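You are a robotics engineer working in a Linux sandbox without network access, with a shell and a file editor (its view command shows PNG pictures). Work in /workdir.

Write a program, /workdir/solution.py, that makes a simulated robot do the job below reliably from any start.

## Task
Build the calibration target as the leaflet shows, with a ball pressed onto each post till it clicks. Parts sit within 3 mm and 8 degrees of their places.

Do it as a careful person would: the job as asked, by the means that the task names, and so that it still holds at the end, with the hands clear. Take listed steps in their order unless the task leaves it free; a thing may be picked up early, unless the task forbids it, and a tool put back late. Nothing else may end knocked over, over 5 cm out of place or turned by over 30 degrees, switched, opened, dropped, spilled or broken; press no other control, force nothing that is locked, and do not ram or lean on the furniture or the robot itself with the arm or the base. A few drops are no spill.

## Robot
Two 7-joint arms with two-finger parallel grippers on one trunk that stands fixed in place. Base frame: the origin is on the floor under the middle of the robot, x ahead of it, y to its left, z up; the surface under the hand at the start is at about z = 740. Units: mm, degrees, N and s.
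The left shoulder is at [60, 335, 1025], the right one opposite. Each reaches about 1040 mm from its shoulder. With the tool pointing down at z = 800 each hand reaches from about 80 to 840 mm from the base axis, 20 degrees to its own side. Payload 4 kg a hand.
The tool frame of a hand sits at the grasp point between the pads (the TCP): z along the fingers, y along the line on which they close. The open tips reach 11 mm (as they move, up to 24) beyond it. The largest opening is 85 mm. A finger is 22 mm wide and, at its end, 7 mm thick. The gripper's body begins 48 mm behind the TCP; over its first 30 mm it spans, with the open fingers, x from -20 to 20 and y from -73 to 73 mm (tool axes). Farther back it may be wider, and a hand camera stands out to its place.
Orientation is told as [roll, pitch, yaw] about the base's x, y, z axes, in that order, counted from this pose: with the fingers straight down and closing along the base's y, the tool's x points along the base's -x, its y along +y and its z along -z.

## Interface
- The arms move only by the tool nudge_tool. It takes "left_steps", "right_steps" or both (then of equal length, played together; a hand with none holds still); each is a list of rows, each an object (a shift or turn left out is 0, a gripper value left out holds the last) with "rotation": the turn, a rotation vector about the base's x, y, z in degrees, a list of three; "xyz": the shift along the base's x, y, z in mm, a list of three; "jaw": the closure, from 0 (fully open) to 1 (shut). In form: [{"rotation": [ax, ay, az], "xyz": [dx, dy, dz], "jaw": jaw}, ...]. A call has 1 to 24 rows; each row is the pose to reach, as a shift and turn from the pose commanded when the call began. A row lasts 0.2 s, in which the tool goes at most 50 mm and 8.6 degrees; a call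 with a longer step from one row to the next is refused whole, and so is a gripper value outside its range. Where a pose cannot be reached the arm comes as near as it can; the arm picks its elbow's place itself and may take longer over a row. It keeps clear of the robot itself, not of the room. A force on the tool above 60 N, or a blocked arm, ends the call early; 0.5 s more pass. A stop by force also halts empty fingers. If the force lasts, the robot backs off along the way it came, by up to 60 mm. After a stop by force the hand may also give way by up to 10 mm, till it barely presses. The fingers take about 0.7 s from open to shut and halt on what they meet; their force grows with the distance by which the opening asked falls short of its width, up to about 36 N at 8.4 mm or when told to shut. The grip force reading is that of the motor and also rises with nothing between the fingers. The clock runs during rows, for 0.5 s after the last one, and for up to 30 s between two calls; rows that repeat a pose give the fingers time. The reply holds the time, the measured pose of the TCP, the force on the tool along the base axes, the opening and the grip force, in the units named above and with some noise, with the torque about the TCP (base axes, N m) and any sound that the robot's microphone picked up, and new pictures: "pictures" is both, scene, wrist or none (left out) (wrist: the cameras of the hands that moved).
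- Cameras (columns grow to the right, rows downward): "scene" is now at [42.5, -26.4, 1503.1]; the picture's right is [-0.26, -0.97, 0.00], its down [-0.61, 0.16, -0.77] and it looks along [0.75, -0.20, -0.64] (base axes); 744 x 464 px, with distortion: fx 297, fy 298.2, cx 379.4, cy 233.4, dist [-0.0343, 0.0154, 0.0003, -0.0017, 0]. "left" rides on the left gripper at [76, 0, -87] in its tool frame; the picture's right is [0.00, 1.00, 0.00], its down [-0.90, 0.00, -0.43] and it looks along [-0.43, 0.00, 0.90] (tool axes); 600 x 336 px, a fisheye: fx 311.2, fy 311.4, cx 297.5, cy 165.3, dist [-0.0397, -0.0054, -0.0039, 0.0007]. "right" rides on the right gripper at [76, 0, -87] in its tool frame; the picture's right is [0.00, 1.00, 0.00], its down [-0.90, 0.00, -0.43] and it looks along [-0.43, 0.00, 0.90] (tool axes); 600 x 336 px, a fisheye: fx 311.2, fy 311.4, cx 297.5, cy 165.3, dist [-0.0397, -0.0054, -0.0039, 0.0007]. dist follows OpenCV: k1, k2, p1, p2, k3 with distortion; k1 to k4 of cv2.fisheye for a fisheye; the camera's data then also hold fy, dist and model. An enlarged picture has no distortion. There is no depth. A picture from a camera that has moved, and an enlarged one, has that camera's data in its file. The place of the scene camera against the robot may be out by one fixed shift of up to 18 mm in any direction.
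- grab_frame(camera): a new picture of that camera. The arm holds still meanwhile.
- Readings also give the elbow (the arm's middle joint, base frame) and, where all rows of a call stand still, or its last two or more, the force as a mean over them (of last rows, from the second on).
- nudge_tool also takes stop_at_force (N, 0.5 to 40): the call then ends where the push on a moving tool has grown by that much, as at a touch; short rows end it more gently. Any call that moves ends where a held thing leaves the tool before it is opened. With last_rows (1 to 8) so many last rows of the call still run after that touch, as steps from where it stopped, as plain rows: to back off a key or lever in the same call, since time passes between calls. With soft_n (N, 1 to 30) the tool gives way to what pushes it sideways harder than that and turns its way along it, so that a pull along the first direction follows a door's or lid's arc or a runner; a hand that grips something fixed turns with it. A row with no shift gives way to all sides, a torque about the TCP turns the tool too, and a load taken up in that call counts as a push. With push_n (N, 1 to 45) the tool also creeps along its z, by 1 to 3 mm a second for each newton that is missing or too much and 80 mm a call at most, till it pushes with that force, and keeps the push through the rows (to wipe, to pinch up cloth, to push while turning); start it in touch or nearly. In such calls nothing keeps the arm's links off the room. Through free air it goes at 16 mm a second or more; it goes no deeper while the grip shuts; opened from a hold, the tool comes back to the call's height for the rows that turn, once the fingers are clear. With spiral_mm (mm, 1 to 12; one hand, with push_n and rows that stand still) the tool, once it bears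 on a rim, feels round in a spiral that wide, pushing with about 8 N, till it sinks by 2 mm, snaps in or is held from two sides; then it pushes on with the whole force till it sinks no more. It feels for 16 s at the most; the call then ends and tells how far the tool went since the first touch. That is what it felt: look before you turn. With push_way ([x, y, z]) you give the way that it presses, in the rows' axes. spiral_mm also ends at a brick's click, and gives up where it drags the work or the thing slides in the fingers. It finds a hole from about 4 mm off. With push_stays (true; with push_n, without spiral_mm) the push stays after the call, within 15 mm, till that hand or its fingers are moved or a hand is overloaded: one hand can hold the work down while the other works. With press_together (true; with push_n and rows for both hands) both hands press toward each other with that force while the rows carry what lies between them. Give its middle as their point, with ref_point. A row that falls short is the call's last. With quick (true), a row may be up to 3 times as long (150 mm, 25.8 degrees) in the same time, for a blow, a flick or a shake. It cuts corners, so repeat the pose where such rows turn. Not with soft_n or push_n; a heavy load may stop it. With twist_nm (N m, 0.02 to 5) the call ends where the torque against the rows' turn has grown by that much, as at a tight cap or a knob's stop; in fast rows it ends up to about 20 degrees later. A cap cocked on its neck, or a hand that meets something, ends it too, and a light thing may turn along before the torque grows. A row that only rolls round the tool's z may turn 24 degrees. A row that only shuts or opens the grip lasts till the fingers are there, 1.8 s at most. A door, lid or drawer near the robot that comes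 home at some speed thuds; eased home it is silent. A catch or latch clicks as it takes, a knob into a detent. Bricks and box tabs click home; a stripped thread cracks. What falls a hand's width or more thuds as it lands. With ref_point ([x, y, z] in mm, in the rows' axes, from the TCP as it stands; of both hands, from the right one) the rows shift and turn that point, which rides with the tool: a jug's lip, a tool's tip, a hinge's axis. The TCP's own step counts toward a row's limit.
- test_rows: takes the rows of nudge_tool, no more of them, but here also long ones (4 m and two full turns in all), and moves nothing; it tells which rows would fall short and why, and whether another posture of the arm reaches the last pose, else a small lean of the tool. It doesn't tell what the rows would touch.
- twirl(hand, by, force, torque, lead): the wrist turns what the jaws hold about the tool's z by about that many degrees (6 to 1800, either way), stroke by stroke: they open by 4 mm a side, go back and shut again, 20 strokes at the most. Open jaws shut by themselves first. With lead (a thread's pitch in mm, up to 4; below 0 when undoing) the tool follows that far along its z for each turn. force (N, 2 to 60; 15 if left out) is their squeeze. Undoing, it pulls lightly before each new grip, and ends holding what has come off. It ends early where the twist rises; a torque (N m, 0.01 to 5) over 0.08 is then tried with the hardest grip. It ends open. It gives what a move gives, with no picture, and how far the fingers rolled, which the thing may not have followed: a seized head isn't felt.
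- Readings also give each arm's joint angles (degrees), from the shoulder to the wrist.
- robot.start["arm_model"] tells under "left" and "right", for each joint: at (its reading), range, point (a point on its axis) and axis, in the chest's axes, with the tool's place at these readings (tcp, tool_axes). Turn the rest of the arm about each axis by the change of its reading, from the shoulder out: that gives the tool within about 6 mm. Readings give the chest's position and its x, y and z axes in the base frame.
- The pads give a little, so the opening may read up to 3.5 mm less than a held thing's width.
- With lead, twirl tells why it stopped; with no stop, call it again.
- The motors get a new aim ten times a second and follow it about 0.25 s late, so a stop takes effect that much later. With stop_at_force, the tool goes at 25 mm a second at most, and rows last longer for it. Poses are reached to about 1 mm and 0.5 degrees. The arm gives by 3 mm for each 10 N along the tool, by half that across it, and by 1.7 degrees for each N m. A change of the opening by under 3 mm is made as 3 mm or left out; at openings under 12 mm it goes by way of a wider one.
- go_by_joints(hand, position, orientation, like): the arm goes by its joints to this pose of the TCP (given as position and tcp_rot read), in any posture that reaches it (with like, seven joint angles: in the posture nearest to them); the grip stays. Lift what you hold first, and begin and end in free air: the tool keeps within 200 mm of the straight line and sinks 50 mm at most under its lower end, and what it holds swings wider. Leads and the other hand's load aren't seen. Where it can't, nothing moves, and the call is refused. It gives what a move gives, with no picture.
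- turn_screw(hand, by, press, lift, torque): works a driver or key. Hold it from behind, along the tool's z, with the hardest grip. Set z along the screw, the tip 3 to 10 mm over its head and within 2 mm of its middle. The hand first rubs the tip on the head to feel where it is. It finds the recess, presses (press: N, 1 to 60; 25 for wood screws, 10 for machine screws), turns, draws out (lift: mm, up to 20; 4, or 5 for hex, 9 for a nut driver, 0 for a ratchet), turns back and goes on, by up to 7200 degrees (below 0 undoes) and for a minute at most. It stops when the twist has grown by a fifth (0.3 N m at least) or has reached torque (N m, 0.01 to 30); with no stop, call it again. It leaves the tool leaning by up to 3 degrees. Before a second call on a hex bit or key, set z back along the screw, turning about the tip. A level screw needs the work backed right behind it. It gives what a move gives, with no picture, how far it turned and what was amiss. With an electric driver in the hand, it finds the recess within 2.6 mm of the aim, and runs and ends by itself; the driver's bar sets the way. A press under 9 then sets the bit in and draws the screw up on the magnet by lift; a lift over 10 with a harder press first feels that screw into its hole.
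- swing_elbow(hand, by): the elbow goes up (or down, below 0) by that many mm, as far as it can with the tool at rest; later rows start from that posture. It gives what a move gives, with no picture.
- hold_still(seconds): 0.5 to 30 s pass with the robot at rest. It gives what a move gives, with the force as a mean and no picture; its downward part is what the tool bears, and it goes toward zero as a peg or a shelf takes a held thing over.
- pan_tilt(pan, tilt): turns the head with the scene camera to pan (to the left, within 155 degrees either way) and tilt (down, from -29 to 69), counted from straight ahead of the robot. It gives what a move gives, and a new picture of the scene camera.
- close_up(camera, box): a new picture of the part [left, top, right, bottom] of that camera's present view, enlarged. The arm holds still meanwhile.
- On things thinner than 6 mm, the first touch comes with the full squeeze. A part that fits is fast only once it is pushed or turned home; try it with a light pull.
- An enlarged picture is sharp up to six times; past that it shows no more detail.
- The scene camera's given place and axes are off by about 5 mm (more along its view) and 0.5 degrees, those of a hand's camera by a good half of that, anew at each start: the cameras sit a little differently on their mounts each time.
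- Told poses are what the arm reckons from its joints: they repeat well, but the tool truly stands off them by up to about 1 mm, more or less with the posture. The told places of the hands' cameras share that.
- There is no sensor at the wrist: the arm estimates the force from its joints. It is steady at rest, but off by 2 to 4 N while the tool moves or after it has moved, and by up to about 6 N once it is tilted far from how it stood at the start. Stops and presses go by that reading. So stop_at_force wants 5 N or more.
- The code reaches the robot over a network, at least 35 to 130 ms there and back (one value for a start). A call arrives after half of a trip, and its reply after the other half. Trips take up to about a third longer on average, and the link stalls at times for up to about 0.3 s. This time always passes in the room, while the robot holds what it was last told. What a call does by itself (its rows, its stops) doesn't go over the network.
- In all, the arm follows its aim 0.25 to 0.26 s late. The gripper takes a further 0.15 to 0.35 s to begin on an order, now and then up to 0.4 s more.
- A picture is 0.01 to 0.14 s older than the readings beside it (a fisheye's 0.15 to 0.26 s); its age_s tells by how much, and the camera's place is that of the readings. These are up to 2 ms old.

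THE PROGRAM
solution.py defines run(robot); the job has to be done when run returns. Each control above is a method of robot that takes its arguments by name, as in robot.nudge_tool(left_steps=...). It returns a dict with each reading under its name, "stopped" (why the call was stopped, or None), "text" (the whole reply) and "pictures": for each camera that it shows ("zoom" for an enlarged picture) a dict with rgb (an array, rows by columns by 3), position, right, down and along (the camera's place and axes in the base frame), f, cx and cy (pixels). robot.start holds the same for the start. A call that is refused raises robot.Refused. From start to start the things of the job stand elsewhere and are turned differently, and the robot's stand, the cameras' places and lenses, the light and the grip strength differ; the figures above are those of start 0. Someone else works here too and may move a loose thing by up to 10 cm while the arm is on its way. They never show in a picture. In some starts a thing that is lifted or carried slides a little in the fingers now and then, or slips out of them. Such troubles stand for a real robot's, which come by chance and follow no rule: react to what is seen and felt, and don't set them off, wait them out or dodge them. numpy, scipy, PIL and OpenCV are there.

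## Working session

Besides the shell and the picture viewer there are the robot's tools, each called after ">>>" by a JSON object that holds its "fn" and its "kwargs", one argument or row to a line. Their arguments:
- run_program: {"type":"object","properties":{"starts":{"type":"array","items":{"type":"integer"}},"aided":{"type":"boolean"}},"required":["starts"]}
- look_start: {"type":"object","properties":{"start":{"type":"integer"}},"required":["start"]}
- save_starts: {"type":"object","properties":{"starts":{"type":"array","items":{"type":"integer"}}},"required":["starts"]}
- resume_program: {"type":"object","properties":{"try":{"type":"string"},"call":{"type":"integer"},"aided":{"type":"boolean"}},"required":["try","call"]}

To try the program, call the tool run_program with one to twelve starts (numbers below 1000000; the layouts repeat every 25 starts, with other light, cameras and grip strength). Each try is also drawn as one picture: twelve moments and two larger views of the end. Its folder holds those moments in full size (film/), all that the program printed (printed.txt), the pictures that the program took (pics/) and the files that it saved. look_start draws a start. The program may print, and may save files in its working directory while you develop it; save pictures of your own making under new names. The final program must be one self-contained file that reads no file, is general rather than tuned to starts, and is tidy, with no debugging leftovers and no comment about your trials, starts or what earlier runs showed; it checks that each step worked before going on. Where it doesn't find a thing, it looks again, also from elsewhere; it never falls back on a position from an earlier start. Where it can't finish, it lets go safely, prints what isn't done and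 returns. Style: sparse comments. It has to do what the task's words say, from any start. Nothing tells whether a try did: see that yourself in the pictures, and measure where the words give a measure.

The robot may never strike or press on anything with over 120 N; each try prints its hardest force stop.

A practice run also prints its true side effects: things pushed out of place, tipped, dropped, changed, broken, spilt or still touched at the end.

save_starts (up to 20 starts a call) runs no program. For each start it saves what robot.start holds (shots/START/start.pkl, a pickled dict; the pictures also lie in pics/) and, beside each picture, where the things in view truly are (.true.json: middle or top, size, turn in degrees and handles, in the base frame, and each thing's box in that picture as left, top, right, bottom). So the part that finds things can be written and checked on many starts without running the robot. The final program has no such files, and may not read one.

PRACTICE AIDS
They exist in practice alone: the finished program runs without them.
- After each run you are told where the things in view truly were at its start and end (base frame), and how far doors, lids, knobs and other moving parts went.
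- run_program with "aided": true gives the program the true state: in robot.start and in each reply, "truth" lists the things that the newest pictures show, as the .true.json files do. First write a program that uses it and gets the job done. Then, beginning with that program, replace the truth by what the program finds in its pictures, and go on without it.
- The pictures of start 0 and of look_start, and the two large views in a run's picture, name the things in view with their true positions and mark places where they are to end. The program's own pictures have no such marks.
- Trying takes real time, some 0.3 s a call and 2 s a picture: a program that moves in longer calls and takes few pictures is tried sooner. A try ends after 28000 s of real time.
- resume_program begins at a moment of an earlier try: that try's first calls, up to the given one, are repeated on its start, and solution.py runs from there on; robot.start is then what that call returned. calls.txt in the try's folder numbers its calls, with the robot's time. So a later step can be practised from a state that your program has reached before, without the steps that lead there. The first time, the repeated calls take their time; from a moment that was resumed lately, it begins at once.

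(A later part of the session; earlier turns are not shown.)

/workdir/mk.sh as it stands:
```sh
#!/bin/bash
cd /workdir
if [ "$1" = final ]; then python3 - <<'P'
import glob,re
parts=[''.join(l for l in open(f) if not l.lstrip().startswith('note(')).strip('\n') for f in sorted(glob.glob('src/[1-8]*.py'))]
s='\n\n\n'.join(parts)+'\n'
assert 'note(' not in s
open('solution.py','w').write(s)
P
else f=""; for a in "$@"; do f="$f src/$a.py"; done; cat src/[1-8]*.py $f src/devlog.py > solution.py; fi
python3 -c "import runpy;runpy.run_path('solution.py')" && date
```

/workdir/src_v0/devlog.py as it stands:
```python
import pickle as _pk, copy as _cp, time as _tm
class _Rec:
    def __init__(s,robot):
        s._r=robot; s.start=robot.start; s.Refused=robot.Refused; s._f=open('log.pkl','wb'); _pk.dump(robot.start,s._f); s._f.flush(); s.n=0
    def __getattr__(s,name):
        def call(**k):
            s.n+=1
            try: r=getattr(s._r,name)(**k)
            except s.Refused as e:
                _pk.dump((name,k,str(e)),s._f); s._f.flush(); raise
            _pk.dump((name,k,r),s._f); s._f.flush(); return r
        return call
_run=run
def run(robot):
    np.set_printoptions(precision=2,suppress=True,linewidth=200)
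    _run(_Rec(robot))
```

```bash
cd /workdir && grep -h "TROUBLE" runs/0{11,12,13,14,15,16,17,18,19,20,21}*/notes.txt | sed 's/^[0-9]* //' | cut -c1-90 | sort | uniq -c | sort -rn | head -40; ./mk.sh e6
```

```text
     20 TROUBLE the blue part is not where it seemed
     20 TROUBLE stopped None
     18 TROUBLE the green part cannot be gripped where it lies
     15 TROUBLE the ball part slipped out of the left hand
     14 TROUBLE missed
     13 TROUBLE no ball part is to be found
     11 TROUBLE the right hand cannot get there
      8 TROUBLE the ball part does not go in
      7 TROUBLE the ball part slipped out of the right hand
      5 TROUBLE the green part slipped out of the left hand
      5 TROUBLE the ball part is not where it seemed
      4 TROUBLE the tile part has been moved
      3 TROUBLE the tile part slipped out of the right hand
      3 TROUBLE the ball part has been moved
      2 TROUBLE the yellow part slipped out of the left hand
      2 TROUBLE the red part slipped out of the left hand
      2 TROUBLE the blue part can be neither gripped nor drawn out
      1 TROUBLE the tile part does not go in
      1 TROUBLE the left hand was stopped
      1 TROUBLE the green part slipped out of the right hand
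      1 TROUBLE the green part is not where it seemed
      1 TROUBLE the fingers did not close well on the ball part
      1 TROUBLE the blue part slipped out of the left hand
      1 TROUBLE go_by_joints was refused: it found no way there; nothing moved
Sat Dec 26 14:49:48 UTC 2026grep: runs/014*/notes.txt: No such file or directory
grep: runs/015*/notes.txt: No such file or directory
grep: runs/017*/notes.txt: No such file or directory
```

>>> {"fn": "run_program", "kwargs": {
  "starts": [28,55,57,58,64,70]
}}

```text
start 28: the program ran to its end; ended at 1008 s after 665 calls; force stops 0; side effects: none; picture: runs/027_start28/film.png
truly, at the start (base frame, mm): socket plate middle [638.0, 25.0, 751.0], turned -87.0 degrees; red post middle [618.0, 301.0, 770.0], turned -86.0 degrees; yellow post middle [767.0, 288.0, 778.0], turned -91.0 degrees; green post middle [788.0, 98.0, 777.0], turned 112.0 degrees; blue post middle [720.0, 208.0, 794.0], turned -86.0 degrees; chequered tile middle [763.0, -68.0, 749.0], turned 123.0 degrees; white gauge ball middle [500.0, 69.0, 753.0], turned 5.0 degrees; white gauge ball middle [532.0, -86.0, 753.0], turned -54.0 degrees; white gauge ball middle [575.0, -438.0, 753.0], turned 17.0 degrees; white gauge ball middle [689.0, -113.0, 753.0], turned 92.0 degrees; post board middle [666.0, 254.0, 748.0], turned -86.0 degrees; ball board middle [668.0, -265.0, 747.0], turned -90.0 degrees
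truly, at the end (base frame, mm): socket plate middle [639.0, 25.0, 751.0], turned -87.0 degrees; red post middle [599.0, 85.0, 771.0], turned -87.0 degrees; yellow post middle [606.0, -38.0, 779.0], turned -147.0 degrees; green post middle [668.0, 91.0, 787.0], turned 153.0 degrees; blue post middle [678.0, -35.0, 795.0], turned -104.0 degrees; chequered tile middle [639.0, 25.0, 765.0], turned -87.0 degrees; white gauge ball middle [599.0, 85.0, 797.0], turned 22.0 degrees; white gauge ball middle [671.0, 89.0, 829.0], turned -35.0 degrees; white gauge ball middle [606.0, -38.0, 813.0], turned 50.0 degrees; white gauge ball middle [678.0, -35.0, 845.0], turned 96.0 degrees; green hose plug middle [406.0, 692.0, 756.0], turned 0.0 degrees; red hose plug middle [447.0, 692.0, 756.0], turned 0.0 degrees
Trying again: the tile part was dropped on purpose.
Trying again: the tile part was dropped on purpose.
Trying again: the yellow part was dropped on purpose.
The calibration target is built.

start 55: the program ran to its end; ended at 1046 s after 711 calls; force stops 0; side effects: none; picture: runs/027_start55/film.png
truly, at the start (base frame, mm): socket plate middle [625.0, 132.0, 751.0], turned -100.0 degrees; red post middle [623.0, 415.0, 770.0], turned -90.0 degrees; yellow post middle [764.0, 316.0, 778.0], turned -42.0 degrees; green post middle [496.0, 397.0, 777.0], turned 95.0 degrees; blue post middle [718.0, 315.0, 794.0], turned -90.0 degrees; chequered tile middle [759.0, -262.0, 758.0], turned -112.0 degrees; white gauge ball middle [691.0, -275.0, 762.0], turned 81.0 degrees; white gauge ball middle [719.0, -101.0, 762.0], turned -27.0 degrees; white gauge ball middle [538.0, -199.0, 753.0], turned 128.0 degrees; white gauge ball middle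 [724.0, 3.0, 753.0], turned 10.0 degrees; post board middle [668.0, 365.0, 748.0], turned -90.0 degrees; ball board middle [673.0, -181.0, 747.0], turned -92.0 degrees
truly, at the end (base frame, mm): socket plate middle [625.0, 132.0, 751.0], turned -100.0 degrees; red post middle [601.0, 200.0, 771.0], turned -101.0 degrees; yellow post middle [578.0, 77.0, 779.0], turned -100.0 degrees; green post middle [675.0, 188.0, 787.0], turned 20.0 degrees; blue post middle [649.0, 65.0, 795.0], turned -109.0 degrees; chequered tile middle [625.0, 132.0, 765.0], turned -100.0 degrees; white gauge ball middle [601.0, 200.0, 797.0], turned 120.0 degrees; white gauge ball middle [649.0, 65.0, 845.0], turned -23.0 degrees; white gauge ball middle [578.0, 77.0, 813.0], turned 132.0 degrees; white gauge ball middle [672.0, 187.0, 829.0], turned 15.0 degrees; green hose plug middle [406.0, 792.0, 756.0], turned 0.0 degrees; red hose plug middle [447.0, 792.0, 756.0], turned 0.0 degrees
Trying again: the green part was dropped on purpose.
Trying again: the green part was dropped on purpose.
Trying again: the yellow part was dropped on purpose.
Trying again: the ball part was dropped on purpose.
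The calibration target is built.

start 57: the program ran to its end; ended at 1489 s after 976 calls; force stops 0; side effects: none; picture: runs/027_start57/film.png
truly, at the start (base frame, mm): socket plate middle [611.0, -93.0, 751.0], turned -72.0 degrees; red post middle [579.0, 210.0, 770.0], turned -84.0 degrees; yellow post middle [651.0, 259.0, 778.0], turned 80.0 degrees; green post middle [460.0, 268.0, 777.0], turned -149.0 degrees; blue post middle [684.0, 121.0, 794.0], turned -84.0 degrees; chequered tile middle [478.0, -224.0, 749.0], turned -138.0 degrees; white gauge ball middle [642.0, -271.0, 762.0], turned 105.0 degrees; white gauge ball middle [790.0, -374.0, 753.0], turned 84.0 degrees; white gauge ball middle [788.0, -210.0, 753.0], turned -77.0 degrees; white gauge ball middle [708.0, -404.0, 762.0], turned 122.0 degrees; post board middle [629.0, 165.0, 748.0], turned -84.0 degrees; ball board middle [635.0, -378.0, 747.0], turned -95.0 degrees
truly, at the end (base frame, mm): socket plate middle [611.0, -93.0, 751.0], turned -72.0 degrees; red post middle [558.0, -45.0, 771.0], turned -72.0 degrees; yellow post middle [596.0, -163.0, 779.0], turned 48.0 degrees; green post middle [629.0, -20.0, 787.0], turned 48.0 degrees; blue post middle [664.0, -141.0, 795.0], turned -44.0 degrees; chequered tile middle [612.0, -93.0, 765.0], turned -72.0 degrees; white gauge ball middle [558.0, -45.0, 797.0], turned 123.0 degrees; white gauge ball middle [627.0, -23.0, 829.0], turned 117.0 degrees; white gauge ball middle [664.0, -141.0, 845.0], turned -60.0 degrees; white gauge ball middle [596.0, -163.0, 813.0], turned 155.0 degrees; green hose plug middle [406.0, 592.0, 756.0], turned 0.0 degrees; red hose plug middle [447.0, 592.0, 756.0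], turned 0.0 degrees; hose board middle [380.0, 820.0, 744.0], turned -90.0 degrees
Trying again: the tile part was dropped on purpose.
Trying again: the blue part was dropped on purpose.
Trying again: the blue part was dropped on purpose.
Trying again: the green part was dropped on purpose.
Trying again: the green part was dropped on purpose.
Trying again: the green part was dropped on purpose.
The calibration target is built.

start 58: the program ran to its end; ended at 1550 s after 944 calls; force stops 0; side effects: bp ball1 on the floor; picture: runs/027_start58/film.png
truly, at the start (base frame, mm): socket plate middle [626.0, -95.0, 751.0], turned -102.0 degrees; red post middle [615.0, 199.0, 770.0], turned -86.0 degrees; yellow post middle [694.0, 330.0, 769.0], turned -80.0 degrees; green post middle [756.0, 110.0, 786.0], turned -55.0 degrees; blue post middle [717.0, 106.0, 794.0], turned -86.0 degrees; chequered tile middle [610.0, -518.0, 749.0], turned -106.0 degrees; white gauge ball middle [543.0, -303.0, 762.0], turned -47.0 degrees; white gauge ball middle [775.0, -186.0, 753.0], turned -109.0 degrees; white gauge ball middle [716.0, -467.0, 762.0], turned 171.0 degrees; white gauge ball middle [757.0, -53.0, 753.0], turned 123.0 degrees; red hose plug middle [447.0, 592.0, 756.0], turned 0.0 degrees; green hose plug middle [406.0, 592.0, 756.0], turned 0.0 degrees; ball board middle [634.0, -357.0, 747.0], turned -94.0 degrees; hose board middle [380.0, 820.0, 744.0], turned -90.0 degrees; air test panel middle [563.0, 820.0, 761.0], turned -90.0 degrees; hose chart middle [766.0, 820.0, 873.0], turned -90.0 degrees
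truly, at the end (base frame, mm): socket plate middle [626.0, -95.0, 751.0], turned -102.0 degrees; red post middle [603.0, -27.0, 771.0], turned -102.0 degrees; yellow post middle [578.0, -148.0, 779.0], turned -102.0 degrees; green post middle [673.0, -45.0, 787.0], turned -102.0 degrees; blue post middle [648.0, -163.0, 795.0], turned -101.0 degrees; chequered tile middle [626.0, -95.0, 765.0], turned -102.0 degrees; white gauge ball middle [578.0, -148.0, 813.0], turned -43.0 degrees; white gauge ball middle [2.0, -376.0, 14.0], turned 32.0 degrees; white gauge ball middle [603.0, -27.0, 797.0], turned -142.0 degrees; white gauge ball middle [674.0, -42.0, 829.0], turned 112.0 degrees; green hose plug middle [406.0, 592.0, 756.0], turned 0.0 degrees; red hose plug middle [447.0, 592.0, 756.0], turned 0.0 degrees; hose board middle [380.0, 820.0, 744.0], turned -90.0 degrees
Trying again: the tile part was dropped on purpose.
Trying again: the green part was dropped on purpose.
Trying again: the green part was dropped on purpose.
Trying again: the ball part is not where it seemed.
Trying again: the ball part was dropped on purpose.
Trying again: the ball part has been moved.
Trying again: the ball part was dropped on purpose.
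Trying again: no ball part is to be found.
Trying again: the ball part is not where it seemed.
Trying again: no ball part is to be found.
Trying again: no ball part is to be found.
Not done: blue ball.

start 64: the program ran to its end; ended at 1314 s after 825 calls; force stops 0; side effects: none; picture: runs/027_start64/film.png
truly, at the start (base frame, mm): socket plate middle [611.0, -13.0, 751.0], turned -99.0 degrees; red post middle [592.0, 277.0, 770.0], turned -90.0 degrees; yellow post middle [709.0, 142.0, 778.0], turned 172.0 degrees; green post middle [792.0, 161.0, 777.0], turned -22.0 degrees; blue post middle [687.0, 177.0, 794.0], turned -90.0 degrees; chequered tile middle [697.0, -375.0, 758.0], turned -97.0 degrees; white gauge ball middle [645.0, -189.0, 762.0], turned -87.0 degrees; white gauge ball middle [460.0, -94.0, 753.0], turned -9.0 degrees; white gauge ball middle [769.0, 67.0, 753.0], turned -153.0 degrees; white gauge ball middle [767.0, -248.0, 762.0], turned 143.0 degrees; post board middle [637.0, 227.0, 748.0], turned -90.0 degrees; ball board middle [675.0, -287.0, 747.0], turned -93.0 degrees
truly, at the end (base frame, mm): socket plate middle [611.0, -13.0, 751.0], turned -99.0 degrees; red post middle [584.0, 53.0, 771.0], turned -99.0 degrees; yellow post middle [566.0, -69.0, 779.0], turned 141.0 degrees; green post middle [659.0, 44.0, 787.0], turned 21.0 degrees; blue post middle [637.0, -80.0, 795.0], turned -116.0 degrees; chequered tile middle [611.0, -13.0, 765.0], turned -99.0 degrees; white gauge ball middle [566.0, -69.0, 813.0], turned 131.0 degrees; white gauge ball middle [584.0, 53.0, 797.0], turned 13.0 degrees; white gauge ball middle [637.0, -80.0, 845.0], turned -178.0 degrees; white gauge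 ball middle [656.0, 43.0, 829.0], turned 165.0 degrees; green hose plug middle [406.0, 692.0, 756.0], turned 0.0 degrees; red hose plug middle [447.0, 692.0, 756.0], turned 0.0 degrees
Trying again: the tile part slipped out of the right hand.
Trying again: the blue part was dropped on purpose.
Trying again: the yellow part was dropped on purpose.
Trying again: the ball part was dropped on purpose.
Trying again: the ball part was dropped on purpose.
The calibration target is built.

start 70: the program ran to its end; ended at 1705 s after 1108 calls; force stops 0; side effects: none; picture: runs/027_start70/film.png
truly, at the start (base frame, mm): socket plate middle [588.0, -50.0, 751.0], turned -90.0 degrees; red post middle [582.0, 292.0, 770.0], turned -89.0 degrees; yellow post middle [678.0, 241.0, 778.0], turned 29.0 degrees; green post middle [479.0, 63.0, 777.0], turned -5.0 degrees; blue post middle [678.0, 192.0, 794.0], turned -89.0 degrees; chequered tile middle [539.0, -358.0, 758.0], turned -139.0 degrees; white gauge ball middle [699.0, 10.0, 753.0], turned 111.0 degrees; white gauge ball middle [462.0, 1.0, 753.0], turned 149.0 degrees; white gauge ball middle [725.0, -125.0, 753.0], turned 71.0 degrees; white gauge ball middle [583.0, -505.0, 753.0], turned 99.0 degrees; post board middle [627.0, 242.0, 748.0], turned -89.0 degrees; ball board middle [587.0, -291.0, 747.0], turned -86.0 degrees
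truly, at the end (base frame, mm): socket plate middle [588.0, -50.0, 751.0], turned -90.0 degrees; red post middle [552.0, 12.0, 771.0], turned 180.0 degrees; yellow post middle [552.0, -112.0, 779.0], turned -30.0 degrees; green post middle [627.0, 14.0, 787.0], turned 30.0 degrees; blue post middle [624.0, -112.0, 795.0], turned -114.0 degrees; chequered tile middle [588.0, -50.0, 765.0], turned -90.0 degrees; white gauge ball middle [624.0, -112.0, 845.0], turned 95.0 degrees; white gauge ball middle [552.0, -112.0, 813.0], turned 134.0 degrees; white gauge ball middle [624.0, 12.0, 829.0], turned 86.0 degrees; white gauge ball middle [552.0, 12.0, 797.0], turned 144.0 degrees; green hose plug middle [356.0, 642.0, 756.0], turned 0.0 degrees; red hose plug middle [397.0, 642.0, 756.0], turned 0.0 degrees; hose board middle [330.0, 870.0, 744.0], turned -90.0 degrees
Trying again: the red part was dropped on purpose.
Trying again: the red part was dropped on purpose.
Trying again: the red part was dropped on purpose.
Trying again: the red part was dropped on purpose.
Trying again: the red part was dropped on purpose.
Trying again: the red part was dropped on purpose.
Trying again: the ball part is not where it seemed.
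The calibration target is built.
```

```bash
cd /workdir; grep "====\|flat\|pick\|INJECT\|TROUBLE\|set down\|drag\|inspect\|spot" runs/027_start58/notes.txt | sed -n '/red ball 1/,$p' | cut -c1-220 | head -70
```

```text
388 ==== red ball 1
401 flat [0.91, 0.99, 0.91, 0.97] apart [0.9 0.3 0.2 0.6] 0.0 0.0 [ 716.68 -466.12  761.55]
401 inspect ball right 0.99 [ 716.7 -466.1  761.6] yaw 0.0 tilt 0.0 was [ 719.1 -466.3  761. ] yaw 0.0 tilt 0.0 aim [[2.0, -0.0, -1.0], [2.0, -0.0, -1.0], [2.0, -0.0, -1.0], [2.0, -0.0, -1.0]]
401 pick ball right 1.0 0/91 0/139 open 43.0 hold 10.0 goal [603.3 -26.7 795.6] yaw 47.9 tilt 0.0
450 spot ball [(0.68, [544.0, -302.0, 761.0], 0), (0.63, [777.0, -186.0, 752.0], 0), (0.5, [674.0, -41.0, 832.0], 0), (0.25, [584.0, -4.0, 761.0], 0)]
450 ==== yellow ball 1
463 flat [0.94, 0.94, 0.86, 0.98] apart [0.8 0.6 0.4 0.2] 0.0 0.0 [ 543.44 -302.58  761.78]
463 inspect ball right 0.98 [ 543.4 -302.6  761.8] yaw 0.0 tilt 0.0 was [ 544.2 -301.6  761. ] yaw 0.0 tilt 0.0 aim [[1.0, 1.0, -1.0], [1.0, 1.0, -1.0], [1.0, 1.0, -1.0], [1.0, 1.0, -1.0]]
463 pick ball right 1.0 0/-22 0/-19 open 43.0 hold 10.0 goal [ 577.5 -147.5  812.3] yaw 3.1 tilt 0.0
511 spot ball [(0.63, [777.0, -186.0, 752.0], 0), (0.5, [675.0, -41.0, 832.0], 0), (0.22, [563.0, -126.0, 761.0], 0)]
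511 ==== green ball 1
523 inspect ball right 0.0 [674.5 -41.1 832.3] yaw 0.0 tilt 0.0 was [674.5 -41.1 832.3] yaw -101.8 tilt 0.0 aim [[0.0, 0.0, 0.0], [0.0, 0.0, 0.0], [0.0, 0.0, 0.0], [0.0, 0.0, 0.0]]
523 TROUBLE Trouble('the ball part is not where it seemed') 
529 spot ball [(0.63, [777.0, -186.0, 752.0], 0), (0.5, [758.0, -52.0, 752.0], 0), (0.24, [563.0, -126.0, 761.0], 0)]
529 ==== green ball 2
541 flat [0.97, 0.95, 0.93, 0.98] apart [0.6 0.9 0.3 0.4] 0.0 0.0 [ 775.58 -185.38  752.43]
541 inspect ball right 0.98 [ 775.6 -185.4  752.4] yaw 0.0 tilt 0.0 was [ 777.3 -185.9  752. ] yaw 0.0 tilt 0.0 aim [[2.0, -1.0, -0.0], [2.0, -1.0, -0.0], [2.0, -1.0, -0.0], [2.0, -1.0, -0.0]]
541 pick ball right 1.6 15/151 15/169 open 43.0 hold 8.2 goal [674.5 -41.1 828.3] yaw 18.2 tilt 0.0
558 INJECT drop ball [674. -40. 871.]
561 TROUBLE Trouble('the ball part was dropped on purpose') 
569 spot ball [(0.55, [817.0, 120.0, 752.0], 0), (0.49, [758.0, -52.0, 752.0], 0), (0.22, [586.0, -4.0, 761.0], 0)]
569 ==== green ball 3
582 flat [0.95, 0.96, 0.94, 0.95] apart [0.3 0.8 0.3 0.8] 0.0 0.0 [756.67 -52.08 752.62]
582 inspect ball right 0.96 [756.7 -52.1 752.6] yaw 0.0 tilt 0.0 was [757.9 -52.4 752. ] yaw 0.0 tilt 0.0 aim [[1.0, -0.0, -1.0], [1.0, -0.0, -1.0], [1.0, -0.0, -1.0], [1.0, -0.0, -1.0]]
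582 pick ball right 1.6 15/-142 15/-139 open 43.0 hold 8.2 goal [673.9 -40.9 828.1] yaw 3.1 tilt 0.0
591 TROUBLE Trouble('the ball part has been moved') 
599 spot ball [(0.64, [776.0, 6.0, 752.0], 0), (0.57, [817.0, 121.0, 752.0], 0), (0.21, [583.0, -4.0, 761.0], 0)]
599 ==== green ball 4
611 flat [0.96, 0.97, 0.89, 0.95] apart [0.6 0.9 0.8 1.4] 0.0 0.0 [774.5    6.14 752.48]
611 inspect ball left 0.97 [774.5   6.1 752.5] yaw 0.0 tilt 0.0 was [776.2   6.2 752. ] yaw 0.0 tilt 0.0 aim [[2.0, 0.0, -0.0], [2.0, 0.0, -0.0], [2.0, 0.0, -0.0], [2.0, 0.0, -0.0]]
611 pick ball left 2.2 23/173 23/161 open 43.0 hold 7.4 goal [673.9 -40.9 828.1] yaw -11.9 tilt 0.0
658 spot ball [(0.57, [817.0, 120.0, 752.0], 0), (0.22, [591.0, -4.0, 752.0], 0)]
658 ==== blue ball 1
670 flat [0.95, 0.89, 0.97, 0.89] apart [0.1 0.5 0.2 0.6] 1.68 172.0 [814.02 120.55 754.51]
670 inspect ball left 0.97 [814.  120.6 754.5] yaw -172.0 tilt 172.0 was [817.  120.3 752. ] yaw 0.0 tilt 0.0 aim [[3.0, -0.0, -3.0], [3.0, -0.0, -3.0], [3.0, -0.0, -3.0], [3.0, -0.0, -3.0]]
670 pick ball left 21.6 23/-172 23/128 open 43.0 hold 7.0 goal [ 440. -240.  754.] yaw 128.0 tilt 172.0
693 set down [ 1.  -0.3  0.6] [0.3 0.  2.7]
702 spot ball [(0.67, [443.0, -238.0, 752.0], 0), (0.23, [590.0, -10.0, 752.0], 0)]
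702 ==== blue ball 2
715 flat [0.92, 0.91, 0.87, 0.84] apart [0.7 1.  0.5 0.6] 1.68 172.0 [ 441.03 -239.86  753.66]
715 inspect ball right 0.92 [ 441.  -239.9  753.7] yaw -172.0 tilt 172.0 was [ 442.8 -238.   752. ] yaw -0.0 tilt 0.0 aim [[2.0, 2.0, -2.0], [2.0, 2.0, -2.0], [2.0, 2.0, -2.0], [2.0, 2.0, -2.0]]
715 pick ball right 15.3 45/-172 27/-67 open 43.0 hold 8.2 goal [ 440.  -240.   754.6] yaw -67.0 tilt 100.0
729 INJECT drop ball [ 440. -240.  808.]
732 TROUBLE Trouble('the ball part was dropped on purpose') 
740 spot ball [(0.22, [590.0, -10.0, 752.0], 0), (0.2, [558.0, -154.0, 761.0], 0)]
740 ==== blue ball 3
745 spot ball [(0.23, [930.0, 753.0, 752.0], 0), (0.22, [588.0, -7.0, 761.0], 0)]
750 spot ball [(0.26, [581.0, -8.0, 752.0], 0), (0.17, [555.0, -153.0, 752.0], 0)]
754 spot ball [(0.23, [590.0, -88.0, 774.0], 0), (0.16, [655.0, -126.0, 774.0], 0)]
757 spot ball [(0.18, [572.0, -117.0, 774.0], 0), (0.16, [590.0, -134.0, 774.0], 0)]
761 spot ball [(0.02, [898.0, 174.0, 752.0], 0), (0.01, [586.0, 270.0, 752.0], 0)]
764 spot ball [(0.11, [565.0, 123.0, 761.0], 0), (0.06, [566.0, 180.0, 761.0], 0)]
769 spot ball [(0.21, [656.0, -183.0, 774.0], 0), (0.18, [604.0, -166.0, 774.0], 0)]
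772 spot ball [(0.09, [540.0, -318.0, 761.0], 0), (0.04, [524.0, -374.0, 761.0], 0)]
777 spot ball [(0.21, [837.0, 621.0, 752.0], 0), (0.11, [940.0, 761.0, 752.0], 0)]
780 spot ball [(0.2, [512.0, 657.0, 752.0], 0), (0.14, [497.0, 769.0, 752.0], 0)]
786 spot ball [(0.09, [546.0, -599.0, 752.0], 0), (0.0, [633.0, -733.0, 752.0], 0)]
789 spot ball [(0.17, [532.0, -386.0, 761.0], 0), (0.0, [475.0, -526.0, 752.0], 0)]
789 TROUBLE Lost('no ball part is to be found') 
796 spot ball [(0.25, [589.0, -10.0, 752.0], 0), (0.21, [557.0, -154.0, 761.0], 0)]
796 ==== blue ball 10
801 spot ball [(0.23, [588.0, -7.0, 761.0], 0), (0.18, [562.0, -122.0, 774.0], 0)]
806 spot ball [(0.2, [581.0, -8.0, 752.0], 0), (0.2, [557.0, -161.0, 752.0], 0)]
810 spot ball [(0.19, [589.0, -88.0, 774.0], 0), (0.18, [655.0, -127.0, 774.0], 0)]
813 spot ball [(0.53, [598.0, -152.0, 774.0], 0), (0.24, [612.0, -117.0, 774.0], 0)]
827 inspect ball right 0.0 [ 597.7 -151.9  774. ] yaw 0.0 tilt 0.0 was [ 597.7 -151.9  774. ] yaw -0.0 tilt 0.0 aim [[0.0, 0.0, 0.0], [0.0, 0.0, 0.0], [0.0, 0.0, 0.0], [0.0, 0.0, 0.0]]
827 TROUBLE Trouble('the ball part is not where it seemed') 
834 spot ball [(0.22, [590.0, -5.0, 752.0], 0), (0.18, [563.0, -126.0, 761.0], 0)]
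834 ==== blue ball 11
839 spot ball [(0.23, [588.0, -7.0, 761.0], 0), (0.22, [930.0, 753.0, 752.0], 0)]
```

```bash
cd /workdir && grep -h "TROUBLE" runs/02[01]*/notes.txt runs/019*/notes.txt | cut -c1-100; echo; for d in runs/02[01]_*; do echo $d $(tail -1 $d/notes.txt); done; grep -h "INJECT drop ball" runs/02[267]*/notes.txt | wc -l
```

```text
161 TROUBLE the green part slipped out of the left hand
330 TROUBLE the yellow part slipped out of the left hand
59 TROUBLE the tile part has been moved
579 TROUBLE the ball part has been moved
357 TROUBLE the ball part has been moved
103 TROUBLE the tile part does not go in
50 TROUBLE the tile part has been moved
60 TROUBLE the tile part has been moved
223 TROUBLE the green part slipped out of the left hand
648 TROUBLE the ball part slipped out of the right hand
911 TROUBLE the ball part slipped out of the left hand
144 TROUBLE the blue part slipped out of the left hand
224 TROUBLE the blue part can be neither gripped nor drawn out
344 TROUBLE the blue part is not where it seemed
356 TROUBLE the blue part is not where it seemed
368 TROUBLE the blue part is not where it seemed
380 TROUBLE the blue part is not where it seemed
406 TROUBLE the blue part can be neither gripped nor drawn out
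419 TROUBLE the blue part is not where it seemed
431 TROUBLE the blue part is not where it seemed
300 TROUBLE the green part is not where it seemed
351 TROUBLE the green part slipped out of the right hand

runs/020_start11 518 real 720 cpu 69
runs/020_start3 559 real 836 cpu 83
runs/020_start5 529 real 839 cpu 73
runs/020_start6 1393 real 2425 cpu 359
runs/020_start8 654 real 952 cpu 101
runs/020_start9 630 real 981 cpu 89
runs/021_start12 650 real 1345 cpu 92
runs/021_start14 566 real 1179 cpu 75
runs/021_start16 519 real 1089 cpu 65
runs/021_start18 622 real 1408 cpu 83
runs/021_start20 533 real 1122 cpu 68
runs/021_start21 593 real 1315 cpu 81
runs/021_start24 522 real 1079 cpu 73
22
```

```bash
cd /workdir; ./mk.sh final; python3 lint.py; wc solution.py; grep -n "#" solution.py
```

```text
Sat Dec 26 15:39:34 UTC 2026
unused def run
2118 lines; longest [130, 130, 130, 130, 130] over 130: 0 over 120: 39
  2117  12929 103672 solution.py
11:# ---------------------------------------------------------------- geometry
125:# ---------------------------------------------------------------- shapes of the things
138:# Length, outline of the foot, its symmetry in degrees and the socket's place on the plate.
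185:# Kinds of edge: any step in colour, the outline of a coloured body, the first step beyond a plain face, dark to light.
303:# ---------------------------------------------------------------- fitting shapes to pictures
527:# ---------------------------------------------------------------- the robot
813:# ---------------------------------------------------------------- planning
1095:            # A part that rolls goes half as far as the fingertips, and only till they leave its top.
1170:# ---------------------------------------------------------------- finding things
1350:        # A standing post looks much like one that lies pointing away; standing is the safer guess.
1523:# ---------------------------------------------------------------- keeping track of the bench
1815:# ---------------------------------------------------------------- the job
```

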